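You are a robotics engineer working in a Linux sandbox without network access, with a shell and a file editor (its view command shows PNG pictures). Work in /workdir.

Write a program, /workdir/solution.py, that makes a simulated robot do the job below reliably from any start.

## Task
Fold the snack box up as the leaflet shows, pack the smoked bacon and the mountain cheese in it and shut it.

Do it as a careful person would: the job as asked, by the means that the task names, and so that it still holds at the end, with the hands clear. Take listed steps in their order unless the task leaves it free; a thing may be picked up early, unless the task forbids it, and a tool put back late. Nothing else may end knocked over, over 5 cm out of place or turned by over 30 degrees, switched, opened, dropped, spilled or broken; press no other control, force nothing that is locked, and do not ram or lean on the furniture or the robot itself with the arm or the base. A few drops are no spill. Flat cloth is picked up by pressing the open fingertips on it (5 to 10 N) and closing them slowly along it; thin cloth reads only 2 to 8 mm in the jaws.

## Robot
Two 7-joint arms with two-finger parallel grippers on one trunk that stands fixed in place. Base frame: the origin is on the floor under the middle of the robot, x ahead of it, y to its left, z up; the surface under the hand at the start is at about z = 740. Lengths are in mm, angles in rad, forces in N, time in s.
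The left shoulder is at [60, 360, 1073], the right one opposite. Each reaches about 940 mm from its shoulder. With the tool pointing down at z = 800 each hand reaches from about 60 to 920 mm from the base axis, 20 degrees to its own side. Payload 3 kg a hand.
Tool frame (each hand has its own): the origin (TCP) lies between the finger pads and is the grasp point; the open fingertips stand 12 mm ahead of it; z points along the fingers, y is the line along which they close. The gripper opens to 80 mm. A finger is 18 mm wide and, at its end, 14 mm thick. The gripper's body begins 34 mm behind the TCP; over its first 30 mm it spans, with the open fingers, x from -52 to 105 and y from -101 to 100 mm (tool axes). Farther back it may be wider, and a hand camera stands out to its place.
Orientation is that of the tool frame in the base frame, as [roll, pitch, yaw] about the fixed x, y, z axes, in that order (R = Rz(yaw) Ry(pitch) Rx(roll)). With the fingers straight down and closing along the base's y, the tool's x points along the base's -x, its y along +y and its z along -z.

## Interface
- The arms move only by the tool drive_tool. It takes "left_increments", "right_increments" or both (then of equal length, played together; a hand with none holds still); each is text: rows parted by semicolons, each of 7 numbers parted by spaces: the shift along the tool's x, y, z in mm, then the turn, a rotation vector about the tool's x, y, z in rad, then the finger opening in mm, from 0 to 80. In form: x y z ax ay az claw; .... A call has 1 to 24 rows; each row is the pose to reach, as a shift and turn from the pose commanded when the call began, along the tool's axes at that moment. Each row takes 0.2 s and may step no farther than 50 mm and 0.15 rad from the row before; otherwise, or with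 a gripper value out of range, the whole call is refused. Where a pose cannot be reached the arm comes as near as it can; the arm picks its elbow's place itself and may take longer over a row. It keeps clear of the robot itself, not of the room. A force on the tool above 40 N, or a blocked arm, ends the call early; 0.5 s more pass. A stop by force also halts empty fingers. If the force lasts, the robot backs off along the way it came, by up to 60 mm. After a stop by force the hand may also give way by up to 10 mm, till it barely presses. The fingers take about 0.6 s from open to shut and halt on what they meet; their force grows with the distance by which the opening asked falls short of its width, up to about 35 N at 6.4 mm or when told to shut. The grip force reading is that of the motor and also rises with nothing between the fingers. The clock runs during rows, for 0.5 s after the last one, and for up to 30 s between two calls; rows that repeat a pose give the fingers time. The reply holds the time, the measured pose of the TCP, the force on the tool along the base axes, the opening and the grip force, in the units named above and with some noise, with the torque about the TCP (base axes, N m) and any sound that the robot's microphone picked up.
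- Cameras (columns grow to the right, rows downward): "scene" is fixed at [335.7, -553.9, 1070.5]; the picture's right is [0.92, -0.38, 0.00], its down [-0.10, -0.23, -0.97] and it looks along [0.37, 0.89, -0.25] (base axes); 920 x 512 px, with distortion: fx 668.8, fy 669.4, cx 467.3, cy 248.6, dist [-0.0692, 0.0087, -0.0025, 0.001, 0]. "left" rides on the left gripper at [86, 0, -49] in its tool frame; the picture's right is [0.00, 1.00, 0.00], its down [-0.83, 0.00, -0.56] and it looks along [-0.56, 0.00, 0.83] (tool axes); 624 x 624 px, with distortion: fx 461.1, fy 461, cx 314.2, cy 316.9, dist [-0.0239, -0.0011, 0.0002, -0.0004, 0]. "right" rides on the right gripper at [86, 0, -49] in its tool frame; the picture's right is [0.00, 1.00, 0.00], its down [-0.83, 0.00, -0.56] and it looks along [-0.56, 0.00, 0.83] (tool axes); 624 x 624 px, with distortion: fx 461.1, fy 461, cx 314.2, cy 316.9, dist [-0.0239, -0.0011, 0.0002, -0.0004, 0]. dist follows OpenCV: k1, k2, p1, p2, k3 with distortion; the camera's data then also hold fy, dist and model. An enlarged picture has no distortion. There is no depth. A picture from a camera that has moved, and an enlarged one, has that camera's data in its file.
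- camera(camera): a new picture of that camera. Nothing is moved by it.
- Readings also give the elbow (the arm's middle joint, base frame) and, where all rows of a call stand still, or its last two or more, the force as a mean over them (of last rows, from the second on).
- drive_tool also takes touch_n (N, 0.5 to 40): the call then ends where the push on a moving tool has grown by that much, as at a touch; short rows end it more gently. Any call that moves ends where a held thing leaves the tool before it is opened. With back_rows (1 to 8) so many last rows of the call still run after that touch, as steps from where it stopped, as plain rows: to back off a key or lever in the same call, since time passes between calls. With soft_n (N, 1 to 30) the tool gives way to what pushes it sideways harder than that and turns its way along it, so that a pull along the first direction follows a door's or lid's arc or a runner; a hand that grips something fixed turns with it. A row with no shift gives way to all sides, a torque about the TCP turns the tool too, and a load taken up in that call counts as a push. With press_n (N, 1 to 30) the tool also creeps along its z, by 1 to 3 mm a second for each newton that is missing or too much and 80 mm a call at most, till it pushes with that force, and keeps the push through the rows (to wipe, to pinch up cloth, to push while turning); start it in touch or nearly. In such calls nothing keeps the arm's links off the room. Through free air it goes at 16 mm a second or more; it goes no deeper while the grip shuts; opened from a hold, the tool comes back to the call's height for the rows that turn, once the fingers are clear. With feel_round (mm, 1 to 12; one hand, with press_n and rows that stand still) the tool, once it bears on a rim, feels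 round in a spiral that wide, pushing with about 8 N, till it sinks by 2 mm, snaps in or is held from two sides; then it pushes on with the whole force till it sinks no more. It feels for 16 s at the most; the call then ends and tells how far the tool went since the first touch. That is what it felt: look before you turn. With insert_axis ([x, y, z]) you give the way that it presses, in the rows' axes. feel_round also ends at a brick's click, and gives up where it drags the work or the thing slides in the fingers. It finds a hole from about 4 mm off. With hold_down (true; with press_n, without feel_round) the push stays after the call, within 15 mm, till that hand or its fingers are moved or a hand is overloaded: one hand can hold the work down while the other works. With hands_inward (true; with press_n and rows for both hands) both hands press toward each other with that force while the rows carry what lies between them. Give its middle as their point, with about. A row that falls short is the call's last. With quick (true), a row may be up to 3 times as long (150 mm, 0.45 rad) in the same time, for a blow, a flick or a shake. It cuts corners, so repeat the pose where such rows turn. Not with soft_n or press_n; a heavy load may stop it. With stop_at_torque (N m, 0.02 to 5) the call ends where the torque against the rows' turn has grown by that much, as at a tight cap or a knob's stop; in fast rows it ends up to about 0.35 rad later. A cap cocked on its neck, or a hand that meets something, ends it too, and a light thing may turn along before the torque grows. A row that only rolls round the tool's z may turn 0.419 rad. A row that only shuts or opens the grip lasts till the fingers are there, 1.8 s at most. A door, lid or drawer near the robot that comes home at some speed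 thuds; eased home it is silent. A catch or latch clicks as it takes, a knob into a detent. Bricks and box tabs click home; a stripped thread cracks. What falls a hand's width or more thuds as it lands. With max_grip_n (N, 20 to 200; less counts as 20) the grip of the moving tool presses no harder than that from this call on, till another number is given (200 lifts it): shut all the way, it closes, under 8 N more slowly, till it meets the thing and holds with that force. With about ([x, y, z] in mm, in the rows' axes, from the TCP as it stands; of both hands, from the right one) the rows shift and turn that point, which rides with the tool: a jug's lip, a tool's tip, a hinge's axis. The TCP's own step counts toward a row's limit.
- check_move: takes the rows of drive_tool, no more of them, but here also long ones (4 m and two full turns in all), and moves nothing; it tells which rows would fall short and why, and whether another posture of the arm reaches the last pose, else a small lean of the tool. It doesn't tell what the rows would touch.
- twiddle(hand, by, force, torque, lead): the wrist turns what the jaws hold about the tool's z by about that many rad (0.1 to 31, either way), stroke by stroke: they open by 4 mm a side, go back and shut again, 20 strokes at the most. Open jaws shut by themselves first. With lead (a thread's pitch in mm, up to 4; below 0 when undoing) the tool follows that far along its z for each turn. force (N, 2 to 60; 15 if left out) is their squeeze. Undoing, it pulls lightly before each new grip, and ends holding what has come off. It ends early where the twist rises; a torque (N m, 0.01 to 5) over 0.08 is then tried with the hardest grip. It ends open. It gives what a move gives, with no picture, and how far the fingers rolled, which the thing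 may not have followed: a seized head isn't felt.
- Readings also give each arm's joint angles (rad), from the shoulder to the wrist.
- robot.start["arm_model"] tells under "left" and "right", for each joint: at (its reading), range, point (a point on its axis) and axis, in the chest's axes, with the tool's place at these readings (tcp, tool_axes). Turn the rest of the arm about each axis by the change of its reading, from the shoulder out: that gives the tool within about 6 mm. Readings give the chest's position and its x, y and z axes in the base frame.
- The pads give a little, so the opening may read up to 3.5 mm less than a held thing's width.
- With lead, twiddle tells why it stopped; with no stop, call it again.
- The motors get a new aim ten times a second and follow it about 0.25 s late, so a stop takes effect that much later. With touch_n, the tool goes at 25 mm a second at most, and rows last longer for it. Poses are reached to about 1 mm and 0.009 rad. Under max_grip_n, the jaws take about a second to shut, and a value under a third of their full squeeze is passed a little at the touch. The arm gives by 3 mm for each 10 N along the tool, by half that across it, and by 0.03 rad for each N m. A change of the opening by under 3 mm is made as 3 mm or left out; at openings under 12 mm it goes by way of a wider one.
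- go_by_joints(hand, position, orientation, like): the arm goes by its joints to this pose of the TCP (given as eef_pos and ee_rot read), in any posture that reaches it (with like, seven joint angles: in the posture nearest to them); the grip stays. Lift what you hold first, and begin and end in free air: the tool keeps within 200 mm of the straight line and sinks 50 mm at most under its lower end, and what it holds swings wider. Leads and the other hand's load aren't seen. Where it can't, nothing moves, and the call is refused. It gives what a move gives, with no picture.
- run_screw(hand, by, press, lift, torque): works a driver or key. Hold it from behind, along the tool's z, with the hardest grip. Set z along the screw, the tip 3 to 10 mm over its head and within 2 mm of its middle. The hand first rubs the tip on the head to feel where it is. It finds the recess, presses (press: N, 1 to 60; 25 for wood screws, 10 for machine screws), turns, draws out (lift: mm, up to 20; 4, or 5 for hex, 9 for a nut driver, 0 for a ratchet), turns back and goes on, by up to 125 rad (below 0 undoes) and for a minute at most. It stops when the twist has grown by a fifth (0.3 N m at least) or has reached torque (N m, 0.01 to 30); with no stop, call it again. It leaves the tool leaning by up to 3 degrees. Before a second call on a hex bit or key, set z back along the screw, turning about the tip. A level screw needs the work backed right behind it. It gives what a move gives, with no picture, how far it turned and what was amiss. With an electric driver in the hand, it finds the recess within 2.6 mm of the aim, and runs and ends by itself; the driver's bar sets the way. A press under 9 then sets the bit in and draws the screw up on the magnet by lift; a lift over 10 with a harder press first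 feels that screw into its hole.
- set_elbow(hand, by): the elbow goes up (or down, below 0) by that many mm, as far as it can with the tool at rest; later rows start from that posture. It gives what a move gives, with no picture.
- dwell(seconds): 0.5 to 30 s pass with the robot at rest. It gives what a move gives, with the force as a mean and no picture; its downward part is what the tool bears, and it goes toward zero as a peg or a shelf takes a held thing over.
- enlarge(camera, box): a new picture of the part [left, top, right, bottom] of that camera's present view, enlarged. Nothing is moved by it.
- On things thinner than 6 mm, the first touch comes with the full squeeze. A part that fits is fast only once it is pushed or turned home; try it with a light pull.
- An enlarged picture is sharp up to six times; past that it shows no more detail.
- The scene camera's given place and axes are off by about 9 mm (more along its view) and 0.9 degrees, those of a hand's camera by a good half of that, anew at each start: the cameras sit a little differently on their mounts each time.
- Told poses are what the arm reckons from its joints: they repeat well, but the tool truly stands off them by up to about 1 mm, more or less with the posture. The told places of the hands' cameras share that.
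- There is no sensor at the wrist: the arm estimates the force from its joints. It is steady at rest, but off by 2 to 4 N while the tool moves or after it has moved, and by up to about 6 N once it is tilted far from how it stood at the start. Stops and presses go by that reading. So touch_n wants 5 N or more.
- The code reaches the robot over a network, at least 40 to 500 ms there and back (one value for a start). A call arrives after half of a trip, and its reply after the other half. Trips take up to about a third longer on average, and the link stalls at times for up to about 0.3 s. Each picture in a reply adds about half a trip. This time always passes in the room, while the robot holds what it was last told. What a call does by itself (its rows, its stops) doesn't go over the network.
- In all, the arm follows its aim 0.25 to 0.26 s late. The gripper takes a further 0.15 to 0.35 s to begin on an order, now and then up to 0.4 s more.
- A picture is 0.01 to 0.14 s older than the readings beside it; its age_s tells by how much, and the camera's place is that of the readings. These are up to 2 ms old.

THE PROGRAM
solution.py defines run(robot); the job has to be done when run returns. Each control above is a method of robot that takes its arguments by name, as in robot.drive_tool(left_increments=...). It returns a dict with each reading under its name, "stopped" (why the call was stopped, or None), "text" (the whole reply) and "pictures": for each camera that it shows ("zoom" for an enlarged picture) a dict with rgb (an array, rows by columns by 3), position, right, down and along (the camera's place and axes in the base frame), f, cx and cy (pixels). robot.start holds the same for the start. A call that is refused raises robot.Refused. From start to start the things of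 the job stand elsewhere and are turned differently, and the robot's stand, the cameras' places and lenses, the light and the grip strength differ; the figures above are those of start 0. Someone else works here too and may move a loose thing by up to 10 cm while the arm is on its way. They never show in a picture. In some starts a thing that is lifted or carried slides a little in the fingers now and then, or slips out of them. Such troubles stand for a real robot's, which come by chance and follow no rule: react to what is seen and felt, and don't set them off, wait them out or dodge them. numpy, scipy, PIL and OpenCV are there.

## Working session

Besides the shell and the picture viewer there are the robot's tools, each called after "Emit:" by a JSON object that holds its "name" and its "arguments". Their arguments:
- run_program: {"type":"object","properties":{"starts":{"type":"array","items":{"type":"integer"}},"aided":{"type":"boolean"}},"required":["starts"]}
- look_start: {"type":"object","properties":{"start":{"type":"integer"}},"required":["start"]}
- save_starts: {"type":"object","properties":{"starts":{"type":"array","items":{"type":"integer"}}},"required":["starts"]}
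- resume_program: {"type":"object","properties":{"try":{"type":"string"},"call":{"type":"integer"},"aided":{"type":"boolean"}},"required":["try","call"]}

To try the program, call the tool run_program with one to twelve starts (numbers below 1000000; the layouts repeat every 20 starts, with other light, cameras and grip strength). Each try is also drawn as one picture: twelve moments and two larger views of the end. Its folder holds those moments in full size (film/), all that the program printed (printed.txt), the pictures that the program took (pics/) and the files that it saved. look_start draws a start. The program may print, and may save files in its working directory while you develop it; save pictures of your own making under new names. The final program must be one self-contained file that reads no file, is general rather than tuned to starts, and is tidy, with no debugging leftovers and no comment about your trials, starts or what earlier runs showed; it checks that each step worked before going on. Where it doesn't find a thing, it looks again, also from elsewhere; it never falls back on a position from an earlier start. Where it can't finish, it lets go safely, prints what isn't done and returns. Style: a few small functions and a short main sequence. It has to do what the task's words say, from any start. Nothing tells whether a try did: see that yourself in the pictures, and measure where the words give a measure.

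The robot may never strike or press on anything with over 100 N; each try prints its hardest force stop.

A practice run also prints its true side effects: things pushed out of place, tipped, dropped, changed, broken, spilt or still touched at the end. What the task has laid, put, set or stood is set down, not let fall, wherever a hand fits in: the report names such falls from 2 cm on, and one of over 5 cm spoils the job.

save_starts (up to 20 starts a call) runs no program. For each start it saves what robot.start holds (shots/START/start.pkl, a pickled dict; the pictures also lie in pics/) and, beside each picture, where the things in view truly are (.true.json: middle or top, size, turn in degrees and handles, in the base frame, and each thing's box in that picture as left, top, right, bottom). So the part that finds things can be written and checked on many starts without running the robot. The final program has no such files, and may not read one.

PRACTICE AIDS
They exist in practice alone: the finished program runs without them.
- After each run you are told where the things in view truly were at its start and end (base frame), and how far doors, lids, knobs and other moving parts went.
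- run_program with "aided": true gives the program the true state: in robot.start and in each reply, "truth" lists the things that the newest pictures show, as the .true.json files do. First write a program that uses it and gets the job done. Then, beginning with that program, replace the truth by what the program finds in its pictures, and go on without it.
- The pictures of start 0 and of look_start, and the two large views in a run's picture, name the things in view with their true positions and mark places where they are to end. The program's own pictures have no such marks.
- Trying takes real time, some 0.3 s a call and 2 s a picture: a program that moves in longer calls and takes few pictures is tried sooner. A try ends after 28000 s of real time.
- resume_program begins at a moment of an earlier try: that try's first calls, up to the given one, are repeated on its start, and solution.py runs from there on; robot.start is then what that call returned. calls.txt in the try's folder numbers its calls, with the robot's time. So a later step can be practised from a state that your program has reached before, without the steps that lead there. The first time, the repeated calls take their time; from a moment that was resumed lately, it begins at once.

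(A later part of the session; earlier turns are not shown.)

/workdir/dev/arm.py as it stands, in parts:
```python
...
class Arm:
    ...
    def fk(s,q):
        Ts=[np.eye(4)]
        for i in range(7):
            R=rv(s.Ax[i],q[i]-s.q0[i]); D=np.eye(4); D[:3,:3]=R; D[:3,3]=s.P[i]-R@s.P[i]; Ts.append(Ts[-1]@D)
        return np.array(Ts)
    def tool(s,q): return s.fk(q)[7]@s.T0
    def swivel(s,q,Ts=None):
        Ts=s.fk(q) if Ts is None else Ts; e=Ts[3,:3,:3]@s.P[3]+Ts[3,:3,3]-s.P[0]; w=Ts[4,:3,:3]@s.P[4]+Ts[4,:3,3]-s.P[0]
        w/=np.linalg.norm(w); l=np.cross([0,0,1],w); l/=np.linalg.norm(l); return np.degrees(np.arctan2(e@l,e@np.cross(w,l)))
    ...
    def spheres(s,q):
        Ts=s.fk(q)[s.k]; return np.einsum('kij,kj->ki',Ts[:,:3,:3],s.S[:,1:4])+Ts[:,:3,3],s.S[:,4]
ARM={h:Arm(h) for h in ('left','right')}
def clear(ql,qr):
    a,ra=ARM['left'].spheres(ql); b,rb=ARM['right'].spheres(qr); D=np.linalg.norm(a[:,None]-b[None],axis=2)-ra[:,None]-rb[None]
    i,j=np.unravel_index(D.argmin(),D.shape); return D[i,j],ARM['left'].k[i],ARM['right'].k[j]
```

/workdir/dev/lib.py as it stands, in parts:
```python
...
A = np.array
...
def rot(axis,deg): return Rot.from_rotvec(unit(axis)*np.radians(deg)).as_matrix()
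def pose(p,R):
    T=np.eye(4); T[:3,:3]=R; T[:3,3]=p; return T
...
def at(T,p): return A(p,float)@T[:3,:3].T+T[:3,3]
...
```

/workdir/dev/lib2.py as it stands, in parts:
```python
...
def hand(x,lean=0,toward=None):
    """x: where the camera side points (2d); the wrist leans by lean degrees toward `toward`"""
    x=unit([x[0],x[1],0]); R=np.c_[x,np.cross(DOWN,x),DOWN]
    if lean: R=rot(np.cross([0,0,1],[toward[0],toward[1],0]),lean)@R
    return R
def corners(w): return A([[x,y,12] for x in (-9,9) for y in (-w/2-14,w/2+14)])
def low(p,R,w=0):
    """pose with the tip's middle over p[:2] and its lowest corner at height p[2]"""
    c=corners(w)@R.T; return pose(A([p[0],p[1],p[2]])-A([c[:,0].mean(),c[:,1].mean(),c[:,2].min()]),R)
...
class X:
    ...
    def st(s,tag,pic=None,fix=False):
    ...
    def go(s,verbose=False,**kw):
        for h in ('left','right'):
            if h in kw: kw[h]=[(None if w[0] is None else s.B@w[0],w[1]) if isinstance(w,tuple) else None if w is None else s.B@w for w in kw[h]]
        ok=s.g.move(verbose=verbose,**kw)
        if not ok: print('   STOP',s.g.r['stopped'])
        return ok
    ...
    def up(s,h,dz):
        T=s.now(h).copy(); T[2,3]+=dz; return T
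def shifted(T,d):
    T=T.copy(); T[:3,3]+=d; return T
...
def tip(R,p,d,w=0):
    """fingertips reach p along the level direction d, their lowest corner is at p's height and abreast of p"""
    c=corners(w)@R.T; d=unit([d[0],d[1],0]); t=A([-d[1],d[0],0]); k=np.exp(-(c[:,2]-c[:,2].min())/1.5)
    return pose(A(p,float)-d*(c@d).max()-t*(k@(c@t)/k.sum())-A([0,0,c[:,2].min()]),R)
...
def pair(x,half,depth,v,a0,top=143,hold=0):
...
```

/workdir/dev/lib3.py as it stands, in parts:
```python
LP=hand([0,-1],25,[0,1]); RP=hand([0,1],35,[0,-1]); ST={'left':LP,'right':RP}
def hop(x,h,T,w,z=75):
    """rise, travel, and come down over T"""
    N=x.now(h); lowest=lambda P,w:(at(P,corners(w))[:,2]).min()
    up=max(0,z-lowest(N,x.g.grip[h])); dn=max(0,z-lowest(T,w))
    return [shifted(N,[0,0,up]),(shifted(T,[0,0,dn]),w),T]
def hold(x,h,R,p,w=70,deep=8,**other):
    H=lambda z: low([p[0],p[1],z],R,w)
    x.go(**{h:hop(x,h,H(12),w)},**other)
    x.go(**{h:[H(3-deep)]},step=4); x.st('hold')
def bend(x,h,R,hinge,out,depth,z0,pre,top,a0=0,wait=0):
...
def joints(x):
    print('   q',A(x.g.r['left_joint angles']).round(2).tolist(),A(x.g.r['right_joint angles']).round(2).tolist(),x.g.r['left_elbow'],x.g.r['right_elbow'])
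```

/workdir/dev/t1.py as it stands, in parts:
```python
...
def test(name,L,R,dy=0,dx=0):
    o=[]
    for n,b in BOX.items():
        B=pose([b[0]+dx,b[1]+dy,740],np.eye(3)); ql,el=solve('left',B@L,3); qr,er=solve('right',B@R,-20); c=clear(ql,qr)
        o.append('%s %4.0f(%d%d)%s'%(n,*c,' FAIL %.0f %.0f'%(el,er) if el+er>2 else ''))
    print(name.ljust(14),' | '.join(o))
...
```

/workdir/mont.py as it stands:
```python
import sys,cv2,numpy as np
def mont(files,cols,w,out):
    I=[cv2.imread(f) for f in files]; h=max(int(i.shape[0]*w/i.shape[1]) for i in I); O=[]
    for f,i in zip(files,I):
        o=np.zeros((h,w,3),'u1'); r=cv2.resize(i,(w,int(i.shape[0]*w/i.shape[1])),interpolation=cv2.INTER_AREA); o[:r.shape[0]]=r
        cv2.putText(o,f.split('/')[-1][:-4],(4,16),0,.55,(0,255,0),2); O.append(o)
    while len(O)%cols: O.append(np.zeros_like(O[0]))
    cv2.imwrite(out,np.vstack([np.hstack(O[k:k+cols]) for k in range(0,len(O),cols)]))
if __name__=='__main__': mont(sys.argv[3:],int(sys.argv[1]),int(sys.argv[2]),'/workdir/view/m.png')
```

```bash
cd /workdir
cat > dev/e7.py <<'EOF'
LV=hand([-1,0],10,[1,0])
def run(robot):
    x=X(robot)
    x.go(left=[x.up('left',40),low([0,60,100],LV,80)],right=[tip(RP,[-150,-60,70],[1,0])])
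    hold(x,'left',LV,(-10,42),w=80,deep=8)
    bend(x,'right',rot([0,-1,0],5)@RP,(-91.5,-55),(-1,0),47.5,-6,11,146,wait=3); joints(x)
    x.go(left=[x.up('left',70)],right=[x.up('right',50)]); x.st('near',fix=True)
EOF
cat dev/lib.py dev/lib2.py dev/lib3.py dev/e7.py > solution.py
```

```text
(no output)
```

Emit:
{"name": "resume_program", "arguments": {"try": "023_start6", "call": 17, "aided": true}}

```text
start 6: the program ran to its end; ended at 76 s after 10 calls; force stops 0; side effects: none; picture: runs/025_start6/film.png
truly, at the start (base frame, mm): snack box middle [680.0, 127.0, 741.0], turned 0.0 degrees; smoked bacon middle [702.0, -226.0, 757.0], turned -87.0 degrees; snack box inside top [680.0, 129.0, 743.0], turned 0.0 degrees; mountain cheese middle [610.0, -231.0, 757.0], turned -87.0 degrees; snack box left back ear middle [564.0, 247.0, 741.0], turned to 0.0 degrees (shut 90.0, open 0.0); snack box left side middle [565.0, 127.0, 741.0], turned to 0.0 degrees (shut 90.0, open 0.0); snack box back wall middle [680.0, 248.0, 741.0], turned to -0.0 degrees (shut 90.0, open 0.0); snack box left lid wing middle [573.0, 366.0, 741.0], turned to 0.0 degrees (shut 90.0, open 0.0); picnic board middle [656.0, -228.0, 744.0], turned -87.0 degrees; snack box lid middle [679.0, 364.0, 741.0], turned to 0.0 degrees (shut 90.0, open 0.0); snack box left front ear middle [566.0, 4.0, 741.0], turned to -0.0 degrees (shut 90.0, open 0.0); snack box inner wall middle [682.0, -48.0, 741.0], turned to 0.0 degrees (shut 90.0, open 0.0); snack box right back ear middle [795.0, 248.0, 741.0], turned to 0.0 degrees (shut 90.0, open 0.0); snack box front wall middle [681.0, 7.0, 741.0], turned to -0.0 degrees (shut 90.0, open 0.0); snack box wall top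 middle [681.0, -21.0, 741.0], turned to -0.0 degrees (shut 90.0, open 0.0); snack box right side middle [796.0, 128.0, 741.0], turned to 0.0 degrees (shut 90.0, open 0.0)
truly, at the end (base frame, mm): snack box middle [582.0, 118.0, 742.0], turned 3.0 degrees; smoked bacon middle [702.0, -226.0, 757.0], turned -87.0 degrees; snack box inside top [582.0, 119.0, 743.0], turned 3.0 degrees; mountain cheese middle [610.0, -231.0, 757.0], turned -87.0 degrees; snack box left side middle [486.0, 112.0, 765.0], turned to 78.5 degrees (shut 90.0, open 0.0); snack box left front ear middle [493.0, -10.0, 765.0], turned to -1.1 degrees (shut 90.0, open 0.0); snack box back wall middle [576.0, 238.0, 742.0], turned to 0.0 degrees (shut 90.0, open 0.0); snack box left back ear middle [479.0, 232.0, 765.0], turned to -1.1 degrees (shut 90.0, open 0.0); snack box right side middle [679.0, 123.0, 765.0], turned to 76.5 degrees (shut 90.0, open 0.0); snack box right back ear middle [673.0, 243.0, 765.0], turned to 0.0 degrees (shut 90.0, open 0.0); snack box front wall middle [589.0, -3.0, 742.0], turned to 0.0 degrees (shut 90.0, open 0.0); snack box wall top middle [591.0, -30.0, 742.0], turned to -0.0 degrees (shut 90.0, open 0.0); snack box inner wall middle [592.0, -57.0, 742.0], turned to -0.0 degrees (shut 90.0, open 0.0); snack box right front ear middle [686.0, 1.0, 765.0], turned to 0.0 degrees (shut 90.0, open 0.0); snack box lid middle [569.0, 354.0, 742.0], turned to -0.0 degrees (shut 90.0, open 0.0); snack box left lid wing middle [463.0, 351.0, 742.0], turned to 0.0 degrees (shut 90.0, open 0.0)
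truly, parts that move: snack box left back ear turns from 90 (shut) to 0 (open) degrees: 0 at the start, -3.8 to 0.1 on the way, -1.1 at the end; snack box left side turns from 90 (shut) to 0 (open) degrees: 0 at the start, 0 to 136.4 on the way, 78.5 at the end; snack box back wall turns from 90 (shut) to 0 (open) degrees: -0 at the start, -0 to -0 on the way, 0 at the end; snack box left lid wing turns from 90 (shut) to 0 (open) degrees: 0 at the start, 0 to 0 on the way, 0 at the end; snack box lid turns from 90 (shut) to 0 (open) degrees: 0 at the start, -0.1 to 0 on the way, -0 at the end; snack box left front ear turns from 90 (shut) to 0 (open) degrees: -0 at the start, -3.8 to -0 on the way, -1.1 at the end; snack box inner wall turns from 90 (shut) to 0 (open) degrees: 0 at the start, 0 to 0 on the way, -0 at the end; snack box right back ear turns from 90 (shut) to 0 (open) degrees: 0 at the start, 0 to 0 on the way, 0 at the end
   47 start {'right side': 77} [577.6 117.2] 2.0 tilt 0 [-0.1 -1.  -1.8] [0.9 0.3 2.1]
   54 hold {'right side': 77} [578.  116.8] 2.0 tilt 0 [-7.   2.2 19.6] [1.5 0.6 2.1]
   59 pushed {'right side': 76} [582.8 117.8] 3.0 tilt 0 [ 1.8 -0.2 14.7] [-8.1 -2.9  2.4]
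   64 lifted {'left side': 80, 'right side': 76} [583.4 117.8] 3.0 tilt 0 [ 3.  -0.3 14.3] [-4.9  1.3  6.4]
   68 top {'left side': 136, 'left front ear': -2, 'left back ear': -2, 'right side': 76} [583.4 117.8] 3.0 tilt 0 [ 3.3 -0.5 14.1] [-3.6  2.3 10.2]
   72 held {'left side': 136, 'left front ear': -4, 'left back ear': -4, 'right side': 76} [583.4 117.7] 3.0 tilt 0 [ 3.1 -0.3 14. ] [-3.2  2.3  9.8]
   75 rest {'left side': 79, 'right side': 76} [583.4 117.7] 3.0 tilt 0 [ 2.9  0.  14. ] [0.5 0.2 3.1]
   q [0.26, 0.62, 0.1, 2.06, 0.01, 0.61, 0.39] [-0.02, 0.79, 0.86, 2.22, 0.92, -0.1, 1.12] [301.1, 288.2, 1281.1] [323.9, -303.0, 1257.2]
   76 near {'left side': 78, 'right side': 76} [582.4 117.8] 3.0 tilt 0 [ 1.2 -0.9 -2.2] [1.  2.3 2.8]
```

```bash
cd /workdir/dev; cat > t3.py <<'EOF'
from t1 import *
exec(open('/workdir/dev/lib3.py').read())
LV=hand([-1,0],10,[1,0])
for name,R in (('P20',hand([0,1],20,[0,-1])),('P28',hand([0,1],28,[0,-1])),('D0',hand([-1,0])),('D15',hand([-1,0],12,[0,-1])),('N0',hand([0,-1]))):
    for vh in (90,150):
        for u in (-60,70):
            test('%s %d u%d'%(name,vh,u),low([-10,vh,0],LV,80),low([u,-68,27],R))
print('back')
for vh in (-150,-60):
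  for u in (-60,70):
    test('LP %d %d'%(vh,u),low([u,68,27],hand([0,-1],15,[0,1])),low([0,vh,0],RP,80))
    test('LV %d %d'%(vh,u),low([u,68,27],hand([-1,0])),low([0,vh,0],RP,80))
EOF
python t3.py
```

```text
P20 90 u-60    s6   36(77) FAIL 0 48 | s0    7(77) FAIL 0 69 | s8   23(77) | s9   27(77) FAIL 0 14 | s12   23(77) | s17   35(77) FAIL 0 44
P20 90 u70     s6   20(77) | s0   11(77) FAIL 0 37 | s8   26(77) FAIL 0 23 | s9   20(77) | s12   14(77) FAIL 0 23 | s17   20(77)
P20 150 u-60   s6   68(77) FAIL 0 48 | s0   49(77) FAIL 0 69 | s8   25(77) FAIL 85 0 | s9   61(77) FAIL 0 14 | s12   58(77) | s17   67(77) FAIL 0 44
P20 150 u70    s6   56(77) | s0   51(77) FAIL 0 37 | s8   29(77) FAIL 85 23 | s9   56(77) | s12   53(77) FAIL 0 23 | s17   56(77)
P28 90 u-60    s6   33(77) | s0   33(77) | s8   46(77) FAIL 0 63 | s9   33(77) | s12   35(77) FAIL 0 121 | s17   33(77)
P28 90 u70     s6   30(77) | s0   30(77) | s8   21(77) FAIL 0 45 | s9   30(77) | s12   30(77) | s17   30(77)
P28 150 u-60   s6   72(77) | s0   72(77) | s8   51(77) FAIL 85 63 | s9   72(77) | s12   95(77) FAIL 0 121 | s17   72(77)
P28 150 u70    s6   70(77) | s0   70(77) | s8   25(77) FAIL 85 45 | s9   70(77) | s12   70(77) | s17   70(77)
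D0 90 u-60     s6    6(77) | s0    6(77) | s8    6(77) | s9    6(77) | s12    6(77) | s17    6(77)
D0 90 u70      s6    3(77) | s0   37(67) FAIL 0 214 | s8    3(77) | s9    3(77) | s12    3(77) | s17    3(77)
D0 150 u-60    s6   38(77) | s0   38(77) | s8    9(77) FAIL 85 0 | s9   38(77) | s12   38(77) | s17   38(77)
D0 150 u70     s6   35(77) | s0   88(67) FAIL 0 214 | s8    7(77) FAIL 85 0 | s9   35(77) | s12   35(77) | s17   35(77)
D15 90 u-60    s6   15(77) | s0   15(77) | s8   15(77) | s9   15(77) | s12   15(77) | s17   15(77)
D15 90 u70     s6   12(77) | s0   12(77) | s8   12(77) | s9   12(77) | s12   12(77) | s17   12(77)
D15 150 u-60   s6   53(77) | s0   53(77) | s8   19(77) FAIL 85 0 | s9   53(77) | s12   53(77) | s17   53(77)
D15 150 u70    s6   51(77) | s0   51(77) | s8   17(77) FAIL 85 0 | s9   51(77) | s12   51(77) | s17   51(77)
N0 90 u-60     s6   24(77) | s0   24(77) | s8   24(77) | s9   24(77) | s12   24(77) | s17   24(77)
N0 90 u70      s6   23(77) | s0   79(77) FAIL 0 153 | s8   23(77) | s9   23(77) | s12   23(77) | s17   23(77)
N0 150 u-60    s6   75(77) | s0   75(77) | s8   33(77) FAIL 85 0 | s9   75(77) | s12   75(77) | s17   75(77)
N0 150 u70     s6   73(77) | s0  125(77) FAIL 0 153 | s8   33(77) FAIL 85 0 | s9   73(77) | s12   73(77) | s17   73(77)
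back
LP -150 -60    s6   84(77) | s0   84(77) | s8   84(77) | s9   84(77) | s12   84(77) | s17   84(77)
LV -150 -60    s6   74(77) | s0   74(77) | s8   74(77) | s9   74(77) | s12  237(77) FAIL 322 0 | s17   74(77)
LP -150 70     s6   89(77) | s0   89(77) | s8   89(77) | s9   89(77) | s12   89(77) | s17   89(77)
LV -150 70     s6   79(77) | s0   79(77) | s8   79(77) | s9   79(77) | s12   79(77) | s17   79(77)
LP -60 -60     s6   18(77) | s0   18(77) | s8   18(77) | s9   18(77) | s12   18(77) | s17   18(77)
LV -60 -60     s6   10(77) | s0   10(77) | s8   10(77) | s9   10(77) | s12  147(77) FAIL 322 0 | s17   10(77)
LP -60 70      s6   27(77) | s0   27(77) | s8   27(77) | s9   27(77) | s12   27(77) | s17   27(77)
LV -60 70      s6   19(77) | s0   19(77) | s8   19(77) | s9   19(77) | s12   19(77) | s17   19(77)
```

```bash
cd /workdir; cat >> dev/lib3.py <<'EOF'
LV=hand([-1,0],10,[1,0]); RD=hand([-1,0],12,[0,-1]); LD=hand([-1,0],8,[0,1])
def ear(x,h,su,sv,R,side,top=145,z=27,wait=0):
    hinge=A([su*(91.5+(z+5)/np.tan(np.radians(side))),sv*93.1,z]); c=corners(0)@R.T
    def P(a,off=0):
        t=np.radians(a); e=A([-su*np.sin(t),sv*np.cos(t),0]); n=A([su*np.cos(t),sv*np.sin(t),0]); m=c.mean(0)
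        p=hinge+36*e+n*(1.5+off+((m-c)@n).max())
        return pose(p-A([m[0],m[1],c[:,2].min()]),R)
    x.go(**{h:hop(x,h,P(0,12),0)})
    x.go(**{h:[P(a) for a in np.arange(0,91,10)]}); x.st('ear 90')
    x.go(**{h:[P(a) for a in list(np.arange(100,top,10))+[top,top]]}); x.st('ear top')
    if wait: x.g.r=x.robot.dwell(seconds=wait); x.st('held')
    x.go(**{h:[P(a) for a in np.arange(top,top-80,-15)]+[shifted(P(top-75),[0,0,50])]}); x.st('ear rest')
EOF
cat > dev/e7.py <<'EOF'
def run(robot):
    x=X(robot)
    hold(x,'left',LV,(-10,120),w=80,deep=6)
    ear(x,'right',-1,-1,RD,78,145)
    ear(x,'right',1,-1,RD,77,160)
    x.go(left=[x.up('left',70)],right=[x.up('right',20)]); x.st('front ears',fix=True)
    hold(x,'right',RP,(0,-150),w=80,deep=6)
    ear(x,'left',-1,1,LD,78,155)
    ear(x,'left',1,1,LD,77,150,wait=5)
    x.go(right=[x.up('right',70)],left=[x.up('left',20)]); x.st('back ears',fix=True)
EOF
cat dev/lib.py dev/lib2.py dev/lib3.py dev/e7.py > solution.py
```

```text
(no output)
```

Emit:
{"name": "resume_program", "arguments": {"try": "025_start6", "call": 27, "aided": true}}

```text
start 6: the program ran to its end; ended at 137 s after 23 calls; force stops 0; side effects: none; picture: runs/026_start6/film.png
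truly, at the start (base frame, mm): snack box middle [680.0, 127.0, 741.0], turned 0.0 degrees; smoked bacon middle [702.0, -226.0, 757.0], turned -87.0 degrees; snack box inside top [680.0, 129.0, 743.0], turned 0.0 degrees; mountain cheese middle [610.0, -231.0, 757.0], turned -87.0 degrees; snack box left back ear middle [564.0, 247.0, 741.0], turned to 0.0 degrees (shut 90.0, open 0.0); snack box left side middle [565.0, 127.0, 741.0], turned to 0.0 degrees (shut 90.0, open 0.0); snack box back wall middle [680.0, 248.0, 741.0], turned to -0.0 degrees (shut 90.0, open 0.0); snack box left lid wing middle [573.0, 366.0, 741.0], turned to 0.0 degrees (shut 90.0, open 0.0); picnic board middle [656.0, -228.0, 744.0], turned -87.0 degrees; snack box lid middle [679.0, 364.0, 741.0], turned to 0.0 degrees (shut 90.0, open 0.0); snack box left front ear middle [566.0, 4.0, 741.0], turned to -0.0 degrees (shut 90.0, open 0.0); snack box inner wall middle [682.0, -48.0, 741.0], turned to 0.0 degrees (shut 90.0, open 0.0); snack box right back ear middle [795.0, 248.0, 741.0], turned to 0.0 degrees (shut 90.0, open 0.0); snack box front wall middle [681.0, 7.0, 741.0], turned to -0.0 degrees (shut 90.0, open 0.0); snack box wall top middle [681.0, -21.0, 741.0], turned to -0.0 degrees (shut 90.0, open 0.0); snack box right side middle [796.0, 128.0, 741.0], turned to 0.0 degrees (shut 90.0, open 0.0)
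truly, at the end (base frame, mm): snack box middle [583.0, 118.0, 742.0], turned 3.0 degrees; smoked bacon middle [702.0, -226.0, 757.0], turned -87.0 degrees; snack box inside top [583.0, 120.0, 743.0], turned 3.0 degrees; mountain cheese middle [610.0, -231.0, 757.0], turned -87.0 degrees; snack box wall top middle [592.0, -30.0, 742.0], turned to -0.2 degrees (shut 90.0, open 0.0); snack box right back ear middle [650.0, 216.0, 772.0], turned to 88.2 degrees (shut 90.0, open 0.0); snack box inner wall middle [594.0, -57.0, 741.0], turned to 0.2 degrees (shut 90.0, open 0.0); snack box front wall middle [591.0, -3.0, 742.0], turned to 0.0 degrees (shut 90.0, open 0.0); snack box left front ear middle [519.0, 15.0, 773.0], turned to 78.5 degrees (shut 90.0, open 0.0); snack box right front ear middle [660.0, 25.0, 773.0], turned to 82.0 degrees (shut 90.0, open 0.0); snack box back wall middle [576.0, 238.0, 742.0], turned to -0.0 degrees (shut 90.0, open 0.0); snack box right side middle [682.0, 124.0, 765.0], turned to 72.9 degrees (shut 90.0, open 0.0); snack box left back ear middle [505.0, 210.0, 772.0], turned to 83.0 degrees (shut 90.0, open 0.0); snack box right lid wing middle [674.0, 363.0, 742.0], turned to 0.1 degrees (shut 90.0, open 0.0); snack box lid middle [569.0, 354.0, 741.0], turned to 0.0 degrees (shut 90.0, open 0.0); snack box left side middle [485.0, 112.0, 765.0], turned to 73.6 degrees (shut 90.0, open 0.0)
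truly, parts that move: snack box left back ear turns from 90 (shut) to 0 (open) degrees: 0 at the start, -3.8 to 156.7 on the way, 83 at the end; snack box left side turns from 90 (shut) to 0 (open) degrees: 0 at the start, 0 to 136.4 on the way, 73.6 at the end; snack box back wall turns from 90 (shut) to 0 (open) degrees: -0 at the start, -0.1 to -0 on the way, -0 at the end; snack box left lid wing turns from 90 (shut) to 0 (open) degrees: 0 at the start, 0 to 0 on the way, 0 at the end; snack box lid turns from 90 (shut) to 0 (open) degrees: 0 at the start, 0 to 0.1 on the way, 0 at the end; snack box left front ear turns from 90 (shut) to 0 (open) degrees: -0 at the start, -3.8 to 149.1 on the way, 78.5 at the end; snack box inner wall turns from 90 (shut) to 0 (open) degrees: 0 at the start, 0 to 0.2 on the way, 0.2 at the end; snack box right back ear turns from 90 (shut) to 0 (open) degrees: 0 at the start, 0 to 150.6 on the way, 88.2 at the end
9, 'left side': 76, 'right side': 76} [586.1 117.7] 4.0 tilt 0 [ 0.2 -1.2 10. ] [0.7 0.7 0.7]
   91 ear rest {'left front ear': 79, 'left side': 73, 'right side': 76} [586.1 117.7] 4.0 tilt 0 [ 1.1 -0.9  8.4] [-0.2  1.   2.1]
   96 ear 90 {'right front ear': 90, 'right side': 91, 'left front ear': 78, 'left side': 73} [584.  117.3] 3.0 tilt 0 [-0.5 -1.6 10.5] [0.8 0.5 2. ]
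   99 ear top {'right front ear': 156, 'right side': 72, 'left front ear': 78, 'left side': 73} [584.  117.3] 3.0 tilt 0 [-0.6 -1.2 10.3] [-0.5  1.5  3.6]
  102 ear rest {'right front ear': 82, 'right side': 71, 'left front ear': 78, 'left side': 73} [584.  117.3] 3.0 tilt 0 [ 0.  -1.3  9.5] [ 0.6  2.5 -0.7]
  103 front ears {'right front ear': 82, 'right side': 71, 'left front ear': 78, 'left side': 73} [583.7 117.3] 3.0 tilt 0 [ 1.7 -1.8 -1.6] [1.2 1.7 1.2]
  109 hold {'left front ear': 78, 'right front ear': 82, 'left side': 73, 'right side': 71} [583.7 117.3] 3.0 tilt 0 [ 1.7 -1.5 -1.1] [-2.8  1.4 16.6]
  114 ear 90 {'left back ear': 90, 'left front ear': 78, 'right front ear': 82, 'left side': 91, 'right side': 71} [585.8 117.7] 3.0 tilt 0 [ 0.7  0.6 -0.8] [-0.6  3.3 15.5]
  116 ear top {'left back ear': 157, 'left side': 74, 'left front ear': 78, 'right front ear': 82, 'right side': 71} [585.8 117.7] 3.0 tilt 0 [ 1.5  0.7 -1.8] [-0.7  2.8 15.8]
  119 ear rest {'left back ear': 83, 'left front ear': 78, 'right front ear': 82, 'left side': 74, 'right side': 71} [585.8 117.7] 3.0 tilt 0 [ 0.1 -1.1 -1.7] [ 0.4  3.6 14.6]
  124 ear 90 {'right back ear': 91, 'right front ear': 82, 'left front ear': 78, 'right side': 91, 'left back ear': 83, 'left side': 74} [583.2 118.4] 4.0 tilt 0 [ 2.6  1.7 -0.9] [ 0.4  3.7 15.7]
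  127 ear top {'right back ear': 151, 'right side': 74, 'left front ear': 78, 'right front ear': 82, 'left back ear': 83, 'left side': 74} [583.3 118.4] 4.0 tilt 0 [ 0.2  1.2 -0.8] [ 0.3  3.5 15.7]
  133 held {'right back ear': 150, 'right side': 74, 'left front ear': 78, 'right front ear': 82, 'left back ear': 83, 'left side': 74} [583.5 118.4] 4.0 tilt 0 [ 0.4  1.4 -1. ] [ 0.1  3.4 15.7]
  135 ear rest {'right back ear': 88, 'left front ear': 78, 'right front ear': 82, 'right side': 73, 'left back ear': 83, 'left side': 74} [583.5 118.4] 4.0 tilt 0 [ 1.2 -1.3 -1.5] [ 0.5  3.3 14.8]
  137 back ears {'right back ear': 88, 'left front ear': 78, 'right front ear': 82, 'right side': 73, 'left back ear': 83, 'left side': 74} [583.3 117.8] 3.0 tilt 0 [ 1.1 -0.6 -1. ] [0.8 1.7 2.1]
```

```bash
cd /workdir
cat >> dev/lib3.py <<'EOF'
def chain(a,b,c):
    """hinge of the inner wall (out, z) and its slope"""
    t=np.radians([a,a+b]); return A([48.1*np.cos(t[0])+6.9*np.cos(t[1]),1.5+48.1*np.sin(t[0])+6.9*np.sin(t[1])]),a+b+c
def finger(R,p,w,low=False):
    """pose with the +v finger's lower corner (inner one if low) at p"""
    s=np.sign(R[1,1]); return pose(A(p,float)-R@A([0,s*(w/2+(0 if low else 14)),12]),R)
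EOF
cat > dev/e7.py <<'EOF'
def run(robot):
    x=X(robot); u=-49; R=RD
    x.go(right=[x.up('right',10),low([u,-215,80],R)])
    hold(x,'left',LV,(35,60),w=80,deep=8)
    P=lambda r,z: finger(R,[u,-96.5-r,z+28*np.sin(np.radians(12))],0)
    P=lambda r,z: tip(R,[u,-96.5-r,z],[0,1])
    def Q(a,b,c,pre=3,z0=-4):
        h,s=chain(a,b,c); t=np.radians(s)
        if s<=90: return P(h[0]+49.5*np.cos(t)-pre,max(z0+5,min(h[1]+49.5*np.sin(t)+z0-1.5,h[1]+36)))
        return finger(R,[u,-96.5-(h[0]+36*np.cos(t)+(1.5-pre)*np.sin(t)),h[1]+36*np.sin(t)-(1.5-pre)*np.cos(t)],0)
    x.go(right=hop(x,'right',P(110,10),0))
    x.go(right=[P(110,-1),P(104.5-8,-1)],step=4); x.st('pushed')
    x.go(right=[Q(a,.15*a,.12*a,8,-1) for a in np.arange(2,17,2)]); x.st('first')
    x.go(right=[P(110,15),P(110,0),P(104.5-8,0)],step=5); x.st('again')
    for rng in (np.arange(2,31,2.5),np.arange(33,61,3),np.arange(64,93,4)):
        x.go(right=[Q(a,.15*a,.12*a,np.interp(a,[15,50],[8,3]),-6) for a in rng]); x.st('a %d'%rng[-1])
    for s in (25,35,45):
        x.go(right=[Q(92,s,s*.85)],step=5); x.st('s %d'%s)
    x.st('pic','scene'); joints(x)
EOF
cat dev/lib.py dev/lib2.py dev/lib3.py dev/e7.py > solution.py
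```

```text
(no output)
```

Emit:
{"name": "resume_program", "arguments": {"try": "026_start6", "call": 50, "aided": true}}

```text
start 6: the program crashed; ended at 162 s after 10 calls; force stops 0; side effects: snack box is still touched; snack box back is still touched; snack box right back ear is still touched; picture: runs/027_start6/film.png
truly, at the start (base frame, mm): snack box middle [680.0, 127.0, 741.0], turned 0.0 degrees; smoked bacon middle [702.0, -226.0, 757.0], turned -87.0 degrees; snack box inside top [680.0, 129.0, 743.0], turned 0.0 degrees; mountain cheese middle [610.0, -231.0, 757.0], turned -87.0 degrees; snack box left back ear middle [564.0, 247.0, 741.0], turned to 0.0 degrees (shut 90.0, open 0.0); snack box left side middle [565.0, 127.0, 741.0], turned to 0.0 degrees (shut 90.0, open 0.0); snack box back wall middle [680.0, 248.0, 741.0], turned to -0.0 degrees (shut 90.0, open 0.0); snack box left lid wing middle [573.0, 366.0, 741.0], turned to 0.0 degrees (shut 90.0, open 0.0); picnic board middle [656.0, -228.0, 744.0], turned -87.0 degrees; snack box lid middle [679.0, 364.0, 741.0], turned to 0.0 degrees (shut 90.0, open 0.0); snack box left front ear middle [566.0, 4.0, 741.0], turned to -0.0 degrees (shut 90.0, open 0.0); snack box inner wall middle [682.0, -48.0, 741.0], turned to 0.0 degrees (shut 90.0, open 0.0); snack box right back ear middle [795.0, 248.0, 741.0], turned to 0.0 degrees (shut 90.0, open 0.0); snack box front wall middle [681.0, 7.0, 741.0], turned to -0.0 degrees (shut 90.0, open 0.0); snack box wall top middle [681.0, -21.0, 741.0], turned to -0.0 degrees (shut 90.0, open 0.0); snack box right side middle [796.0, 128.0, 741.0], turned to 0.0 degrees (shut 90.0, open 0.0)
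truly, at the end (base frame, mm): snack box middle [592.0, 118.0, 741.0], turned 3.0 degrees; smoked bacon middle [702.0, -226.0, 757.0], turned -87.0 degrees; snack box inside top [592.0, 120.0, 743.0], turned 3.0 degrees; mountain cheese middle [610.0, -231.0, 757.0], turned -87.0 degrees; snack box right back ear middle [655.0, 216.0, 769.0], turned to 88.4 degrees (shut 90.0, open 0.0); snack box back wall middle [585.0, 239.0, 741.0], turned to 0.0 degrees (shut 90.0, open 0.0); snack box left front ear middle [526.0, 16.0, 773.0], turned to 78.5 degrees (shut 90.0, open 0.0); snack box right side middle [687.0, 124.0, 765.0], turned to 81.3 degrees (shut 90.0, open 0.0); snack box left back ear middle [514.0, 211.0, 772.0], turned to 83.0 degrees (shut 90.0, open 0.0); snack box front wall middle [598.0, -2.0, 742.0], turned to 0.0 degrees (shut 90.0, open 0.0); snack box wall top middle [600.0, -30.0, 742.0], turned to -0.2 degrees (shut 90.0, open 0.0); snack box inner wall middle [601.0, -56.0, 742.0], turned to 0.2 degrees (shut 90.0, open 0.0); snack box left side middle [494.0, 113.0, 765.0], turned to 73.6 degrees (shut 90.0, open 0.0); snack box right front ear middle [663.0, 25.0, 770.0], turned to 82.0 degrees (shut 90.0, open 0.0); snack box lid middle [579.0, 354.0, 741.0], turned to 0.0 degrees (shut 90.0, open 0.0); snack box left lid wing middle [473.0, 352.0, 742.0], turned to 0.0 degrees (shut 90.0, open 0.0)
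truly, parts that move: snack box left back ear turns from 90 (shut) to 0 (open) degrees: 0 at the start, 0 to 83 on the way, 83 at the end; snack box left side turns from 90 (shut) to 0 (open) degrees: 0 at the start, 0 to 91.9 on the way, 73.6 at the end; snack box back wall turns from 90 (shut) to 0 (open) degrees: -0 at the start, -0.1 to -0 on the way, 0 at the end; snack box left lid wing turns from 90 (shut) to 0 (open) degrees: 0 at the start, 0 to 0 on the way, 0 at the end; snack box lid turns from 90 (shut) to 0 (open) degrees: 0 at the start, 0 to 0 on the way, 0 at the end; snack box left front ear turns from 90 (shut) to 0 (open) degrees: -0 at the start, -1.1 to 149.1 on the way, 78.5 at the end; snack box inner wall turns from 90 (shut) to 0 (open) degrees: 0 at the start, 0 to 0.2 on the way, 0.2 at the end; snack box right back ear turns from 90 (shut) to 0 (open) degrees: 0 at the start, 0 to 88.4 on the way, 88.4 at the end
  137 start {'left front ear': 78, 'right front ear': 82, 'right side': 73, 'left side': 74} [583.2 117.8] 3.0 tilt 0 [ 1.1 -0.6 -1. ] [0.8 1.7 2.1]
  144 hold {'right side': 81, 'left front ear': 78, 'left side': 74, 'right front ear': 82} [590.4 118.6] 3.0 tilt 0 [-6.8  0.8 19.7] [-0.1  1.2  2.6]
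  148 pushed {'right side': 81, 'left front ear': 78, 'left side': 74, 'right front ear': 82} [591.  118.4] 3.0 tilt 0 [-5.2  0.1 19.5] [ 0.2 -6.5  6.7]
  151 first {'right side': 81, 'left front ear': 78, 'left side': 74, 'right front ear': 82} [591.4 118.2] 3.0 tilt 0 [-4.1 -0.6 18.8] [-0.3 -0.8  3. ]
  154 again {'right side': 81, 'left front ear': 78, 'left side': 74, 'right front ear': 82} [591.4 118.2] 3.0 tilt 0 [-3.8 -1.  19.2] [-0.5  0.   4.7]
  158 a 29 {'right side': 81, 'left front ear': 78, 'left side': 74, 'right front ear': 82} [591.6 118.2] 3.0 tilt 0 [-3.3 -0.9 18.6] [1.  0.3 1.6]
  160 a 60 {'left front ear': 78, 'right side': 81, 'left side': 74, 'right front ear': 82} [591.6 118.2] 3.0 tilt 0 [-3.7 -1.  19.6] [0.5 1.2 2.7]
  !! ['right hand out of reach, approached as far as the arm can: row 4 (row 4: the arm would meet the other arm; short by 4.0 mm and 0.0 rad)']
Traceback (most recent call last):
  File "solution.py", line 235, in run
    x.go(right=[Q(a,.15*a,.12*a,np.interp(a,[15,50],[8,3]),-6) for a in rng]); x.st('a %d'%rng[-1])
    ~~~~^^^^^^^^^^^^^^^^^^^^^^^^^^^^^^^^^^^^^^^^^^^^^^^^^^^^^^^^^^^^^^^^^^^^^
  File "solution.py", line 111, in go
    ok=s.g.move(verbose=verbose,**kw)
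  File "solution.py", line 58, in move
    if any('out of reach' in l or 'short' in l for l in odd): raise Exception('short')
                                                              ^^^^^^^^^^^^^^^^^^^^^^^^
Exception: short
```

```bash
cd /workdir/dev; cat > t3.py <<'EOF'
from t1 import *
exec(open('/workdir/dev/lib3.py').read())
test('event',low([35,60,-5],LV,80),tip(RD,[-49,-100,98],[0,1]))
for vh in (45,125):
  for ll in (0,):
    L=low([0,vh,0],hand([-1,0],ll,[1,0]),80)
    for roll in (12,28):
      R=hand([-1,0],roll,[0,-1])
      for u in (-49,0):
        test('%d r%d u%d hi'%(vh,roll,u),L,tip(R,[u,-100,98],[0,1]))
        test('%d r%d u%d mid'%(vh,roll,u),L,tip(R,[u,-55,55],[0,1]))
    test('%d RP hi'%vh,L,tip(RP,[0,-100,98],[0,1]))
    test('%d RP mid'%vh,L,tip(RP,[0,-55,55],[0,1]))
    test('%d D0 0'%vh,L,tip(hand([-1,0]),[-49,-200,0],[0,1]))
    test('%d D0 30'%vh,L,tip(hand([-1,0]),[-49,-175,55],[0,1]))
EOF
python t3.py
```

```text
event          s6   71(67) | s0   55(67) | s8   58(67) | s9   77(67) | s12   82(67) | s17   67(67)
45 r12 u-49 hi s6   39(67) | s0   39(67) | s8   -8(67) FAIL 99 0 | s9   39(67) | s12  216(77) FAIL 351 0 | s17   39(67)
45 r12 u-49 mid s6    1(67) | s0    1(67) | s8  -46(77) FAIL 99 0 | s9    1(67) | s12  166(77) FAIL 351 0 | s17    1(67)
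45 r12 u0 hi   s6   28(67) | s0   28(67) | s8  -21(67) FAIL 99 0 | s9   28(67) | s12  199(77) FAIL 351 0 | s17   28(67)
45 r12 u0 mid  s6  -17(67) | s0  -17(67) | s8  -59(67) FAIL 99 0 | s9  -17(67) | s12  146(77) FAIL 351 0 | s17  -17(67)
45 r28 u-49 hi s6   62(67) | s0   61(67) | s8   14(67) FAIL 99 0 | s9   62(67) | s12  242(77) FAIL 351 0 | s17   62(67)
45 r28 u-49 mid s6   18(77) | s0   18(77) | s8  -25(77) FAIL 99 0 | s9   18(77) | s12  191(77) FAIL 351 0 | s17   18(77)
45 r28 u0 hi   s6   53(67) | s0   53(67) | s8    5(67) FAIL 99 0 | s9   53(67) | s12  227(77) FAIL 351 0 | s17   53(67)
45 r28 u0 mid  s6    1(77) | s0    1(77) | s8  -42(67) FAIL 99 0 | s9    1(77) | s12  173(77) FAIL 351 0 | s17    1(77)
45 RP hi       s6   51(67) | s0   51(67) | s8    3(67) FAIL 99 0 | s9   51(67) | s12  229(77) FAIL 351 0 | s17   51(67)
45 RP mid      s6    6(67) | s0    6(67) | s8  -43(67) FAIL 99 0 | s9    6(67) | s12  174(77) FAIL 351 0 | s17    6(67)
45 D0 0        s6   63(77) | s0   63(77) | s8    8(77) FAIL 99 0 | s9   63(77) | s12  279(77) FAIL 351 0 | s17   63(77)
45 D0 30       s6   46(77) | s0   46(77) | s8   -8(77) FAIL 99 0 | s9   46(77) | s12  257(77) FAIL 351 0 | s17   46(77)
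125 r12 u-49 hi s6   91(77) | s0   91(77) | s8   48(77) FAIL 99 0 | s9   91(77) | s12   91(77) | s17   91(77)
125 r12 u-49 mid s6   34(77) | s0   34(77) | s8   -2(77) FAIL 99 0 | s9   34(77) | s12   34(77) | s17   34(77)
125 r12 u0 hi  s6   83(77) | s0   83(77) | s8   38(77) FAIL 99 0 | s9   83(77) | s12   83(77) | s17   83(77)
125 r12 u0 mid s6   21(77) | s0   21(77) | s8  -21(77) FAIL 99 0 | s9   21(77) | s12   21(77) | s17   21(77)
125 r28 u-49 hi s6  119(77) | s0  119(77) | s8   73(77) FAIL 99 0 | s9  119(77) | s12  119(77) | s17  119(77)
125 r28 u-49 mid s6   61(77) | s0   61(77) | s8   18(77) FAIL 99 0 | s9   61(77) | s12   61(77) | s17   61(77)
125 r28 u0 hi  s6  112(77) | s0  112(77) | s8   66(77) FAIL 99 0 | s9  112(77) | s12  112(77) | s17  112(77)
125 r28 u0 mid s6   50(77) | s0   50(77) | s8    4(77) FAIL 99 0 | s9   50(77) | s12   50(77) | s17   50(77)
125 RP hi      s6  118(77) | s0  118(77) | s8   74(77) FAIL 99 0 | s9  118(77) | s12  118(77) | s17  118(77)
125 RP mid     s6   56(77) | s0   56(77) | s8   14(77) FAIL 99 0 | s9   56(77) | s12   56(77) | s17   56(77)
125 D0 0       s6  139(77) | s0  139(77) | s8   86(77) FAIL 99 0 | s9  139(77) | s12  139(77) | s17  139(77)
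125 D0 30      s6  118(77) | s0  118(77) | s8   65(77) FAIL 99 0 | s9  118(77) | s12  118(77) | s17  118(77)
```

```bash
cd /workdir; python - <<'EOF'
s=open('dev/lib.py').read()
s=s.replace("if any('out of reach' in l or 'short' in l for l in odd): raise Exception('short')","if any('out of reach' in l or 'short' in l for l in odd): print('q',s.r['left_joint angles'],s.r['right_joint angles']); raise SystemExit")
open('dev/lib.py','w').write(s)
EOF
cat > dev/e8.py <<'EOF'
def run(robot):
    x=X(robot); joints(x)
EOF
cat dev/lib.py dev/lib2.py dev/lib3.py dev/e8.py > solution.py; ls runs/027_start6 runs/027_start6/film; tail -3 runs/027_start6/calls.txt
```

```text
runs/027_start6:
calls.txt
film
film.png
printed.txt
solution.py

runs/027_start6/film:
00_75s.png
01_83s.png
02_89s.png
03_94s.png
04_99s.png
05_107s.png
06_121s.png
07_133s.png
08_140s.png
09_148s.png
10_157s.png
11_162s.png
58 157.5 s drive_tool
59 160.3 s drive_tool
60 162.1 s drive_tool
```

Emit:
{"name": "resume_program", "arguments": {"try": "027_start6", "call": 60}}

```text
start 6: the program ran to its end; ended at 162 s after 0 calls; force stops 0; side effects: snack box is still touched; snack box back is still touched; snack box right back ear is still touched; picture: runs/028_start6/film.png
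truly, at the start (base frame, mm): snack box middle [680.0, 127.0, 741.0], turned 0.0 degrees; smoked bacon middle [702.0, -226.0, 757.0], turned -87.0 degrees; snack box inside top [680.0, 129.0, 743.0], turned 0.0 degrees; mountain cheese middle [610.0, -231.0, 757.0], turned -87.0 degrees; snack box left back ear middle [564.0, 247.0, 741.0], turned to 0.0 degrees (shut 90.0, open 0.0); snack box left side middle [565.0, 127.0, 741.0], turned to 0.0 degrees (shut 90.0, open 0.0); snack box back wall middle [680.0, 248.0, 741.0], turned to -0.0 degrees (shut 90.0, open 0.0); snack box left lid wing middle [573.0, 366.0, 741.0], turned to 0.0 degrees (shut 90.0, open 0.0); picnic board middle [656.0, -228.0, 744.0], turned -87.0 degrees; snack box lid middle [679.0, 364.0, 741.0], turned to 0.0 degrees (shut 90.0, open 0.0); snack box left front ear middle [566.0, 4.0, 741.0], turned to -0.0 degrees (shut 90.0, open 0.0); snack box inner wall middle [682.0, -48.0, 741.0], turned to 0.0 degrees (shut 90.0, open 0.0); snack box right back ear middle [795.0, 248.0, 741.0], turned to 0.0 degrees (shut 90.0, open 0.0); snack box front wall middle [681.0, 7.0, 741.0], turned to -0.0 degrees (shut 90.0, open 0.0); snack box wall top middle [681.0, -21.0, 741.0], turned to -0.0 degrees (shut 90.0, open 0.0); snack box right side middle [796.0, 128.0, 741.0], turned to 0.0 degrees (shut 90.0, open 0.0)
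truly, at the end (base frame, mm): snack box middle [592.0, 118.0, 741.0], turned 3.0 degrees; smoked bacon middle [702.0, -226.0, 757.0], turned -87.0 degrees; snack box inside top [592.0, 120.0, 743.0], turned 3.0 degrees; mountain cheese middle [610.0, -231.0, 757.0], turned -87.0 degrees; snack box right back ear middle [655.0, 216.0, 769.0], turned to 88.4 degrees (shut 90.0, open 0.0); snack box back wall middle [585.0, 239.0, 741.0], turned to 0.0 degrees (shut 90.0, open 0.0); snack box left front ear middle [526.0, 16.0, 773.0], turned to 78.5 degrees (shut 90.0, open 0.0); snack box right side middle [687.0, 124.0, 765.0], turned to 81.3 degrees (shut 90.0, open 0.0); snack box left back ear middle [514.0, 211.0, 772.0], turned to 83.0 degrees (shut 90.0, open 0.0); snack box front wall middle [598.0, -2.0, 742.0], turned to 0.0 degrees (shut 90.0, open 0.0); snack box wall top middle [600.0, -30.0, 742.0], turned to -0.2 degrees (shut 90.0, open 0.0); snack box inner wall middle [601.0, -56.0, 742.0], turned to 0.2 degrees (shut 90.0, open 0.0); snack box left side middle [494.0, 113.0, 765.0], turned to 73.6 degrees (shut 90.0, open 0.0); snack box right front ear middle [663.0, 25.0, 770.0], turned to 82.0 degrees (shut 90.0, open 0.0); snack box lid middle [579.0, 354.0, 741.0], turned to 0.0 degrees (shut 90.0, open 0.0); snack box right lid wing middle [684.0, 363.0, 742.0], turned to 0.1 degrees (shut 90.0, open 0.0)
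truly, parts that move: snack box left back ear turns from 90 (shut) to 0 (open) degrees: 0 at the start, 0 to 83 on the way, 83 at the end; snack box left side turns from 90 (shut) to 0 (open) degrees: 0 at the start, 0 to 73.6 on the way, 73.6 at the end; snack box back wall turns from 90 (shut) to 0 (open) degrees: -0 at the start, -0 to -0 on the way, 0 at the end; snack box left lid wing turns from 90 (shut) to 0 (open) degrees: 0 at the start, 0 to 0 on the way, 0 at the end; snack box lid turns from 90 (shut) to 0 (open) degrees: 0 at the start, 0 to 0 on the way, 0 at the end; snack box left front ear turns from 90 (shut) to 0 (open) degrees: -0 at the start, -0 to 78.5 on the way, 78.5 at the end; snack box inner wall turns from 90 (shut) to 0 (open) degrees: 0 at the start, 0 to 0.2 on the way, 0.2 at the end; snack box right back ear turns from 90 (shut) to 0 (open) degrees: 0 at the start, 0 to 88.4 on the way, 88.4 at the end
  162 start {}  None tilt None [-2.8 -1.1 19. ] [0.4 0.8 1. ]
   q [0.26, 0.7, 0.04, 1.91, 0.05, 0.69, 0.31] [0.23, 0.5, 0.38, 2.12, 0.03, 0.45, 0.47] [316.1, 287.9, 1263.0] [266.9, -280.9, 1313.0]
```

```bash
cd /workdir/dev; cat > t4.py <<'EOF'
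from t1 import *
for ql,qr in (([0.26, 0.7, 0.04, 1.91, 0.05, 0.69, 0.31],[0.23, 0.5, 0.38, 2.12, 0.03, 0.45, 0.47]),([1.28, 0.85, -0.97, 2.01, 1.31, 0.74, 2.07],[0.08, 0.58, 0.83, 2.29, 1.22, 0.04, 1.05]),([0.26, 0.62, 0.1, 2.06, 0.01, 0.61, 0.39],[-0.02, 0.79, 0.86, 2.22, 0.92, -0.1, 1.12])):
    ql=A(ql);qr=A(qr)
    print(ARM['left'].swivel(ql),ARM['right'].swivel(qr),clear(ql,qr),ARM['left'].tool(ql)[:3,3],ARM['right'].tool(qr)[:3,3])
    a,ra=ARM['left'].spheres(ql); b,rb=ARM['right'].spheres(qr); D=np.linalg.norm(a[:,None]-b[None],axis=2)-ra[:,None]-rb[None]
    for i in (5,6,7): print([round(D[np.ix_(ARM['left'].k==i,ARM['right'].k==j)].min()) for j in (5,6,7)])
    for h,q in (('left',ql),('right',qr)):
        Ts=ARM[h].fk(q); print(h,'W',at(Ts[4],ARM[h].P[4]),'a6',(Ts[5,:3,:3]@ARM[h].Ax[5]).round(2).tolist())
EOF
python t4.py; cd ..; python mont.py 2 900 runs/027_start6/film/10_157s.png runs/027_start6/film/11_162s.png
```

```text
1.4919053950197407 -10.281643037104073 (np.float64(77.88320527410718), np.int64(7), np.int64(7)) [619.1 181.  754.6] [540.6  -3.7 840.7]
[184, 177, 114]
[177, 142, 80]
[236, 145, 78]
left W [569.4 205.  972.7] a6 [0.24, 0.97, -0.05]
right W [ 468.   -91.8 1034.4] a6 [-0.51, 0.84, 0.19]
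-38.489691967748364 -24.04315991086212 (np.float64(13.964647476399776), np.int64(5), np.int64(5)) [640.3 146.1 831.9] [417.1  63.7 826. ]
[14, 76, 75]
[80, 113, 77]
[177, 129, 59]
left W [ 526.3  140.1 1025.6] a6 [-0.46, 0.86, -0.24]
right W [ 342.8  -22.1 1020.2] a6 [0.47, 0.73, 0.5]
3.378292320522214 -33.428356340195954 (np.float64(23.795597617363242), np.int64(7), np.int64(7)) [574.7 157.3 759.4] [464.5  57.  790.5]
[135, 169, 96]
[102, 136, 69]
[159, 107, 24]
left W [525.4 188.7 976.6] a6 [0.33, 0.94, -0.06]
right W [374.1 -34.1 975.1] a6 [0.36, 0.75, 0.55]
```

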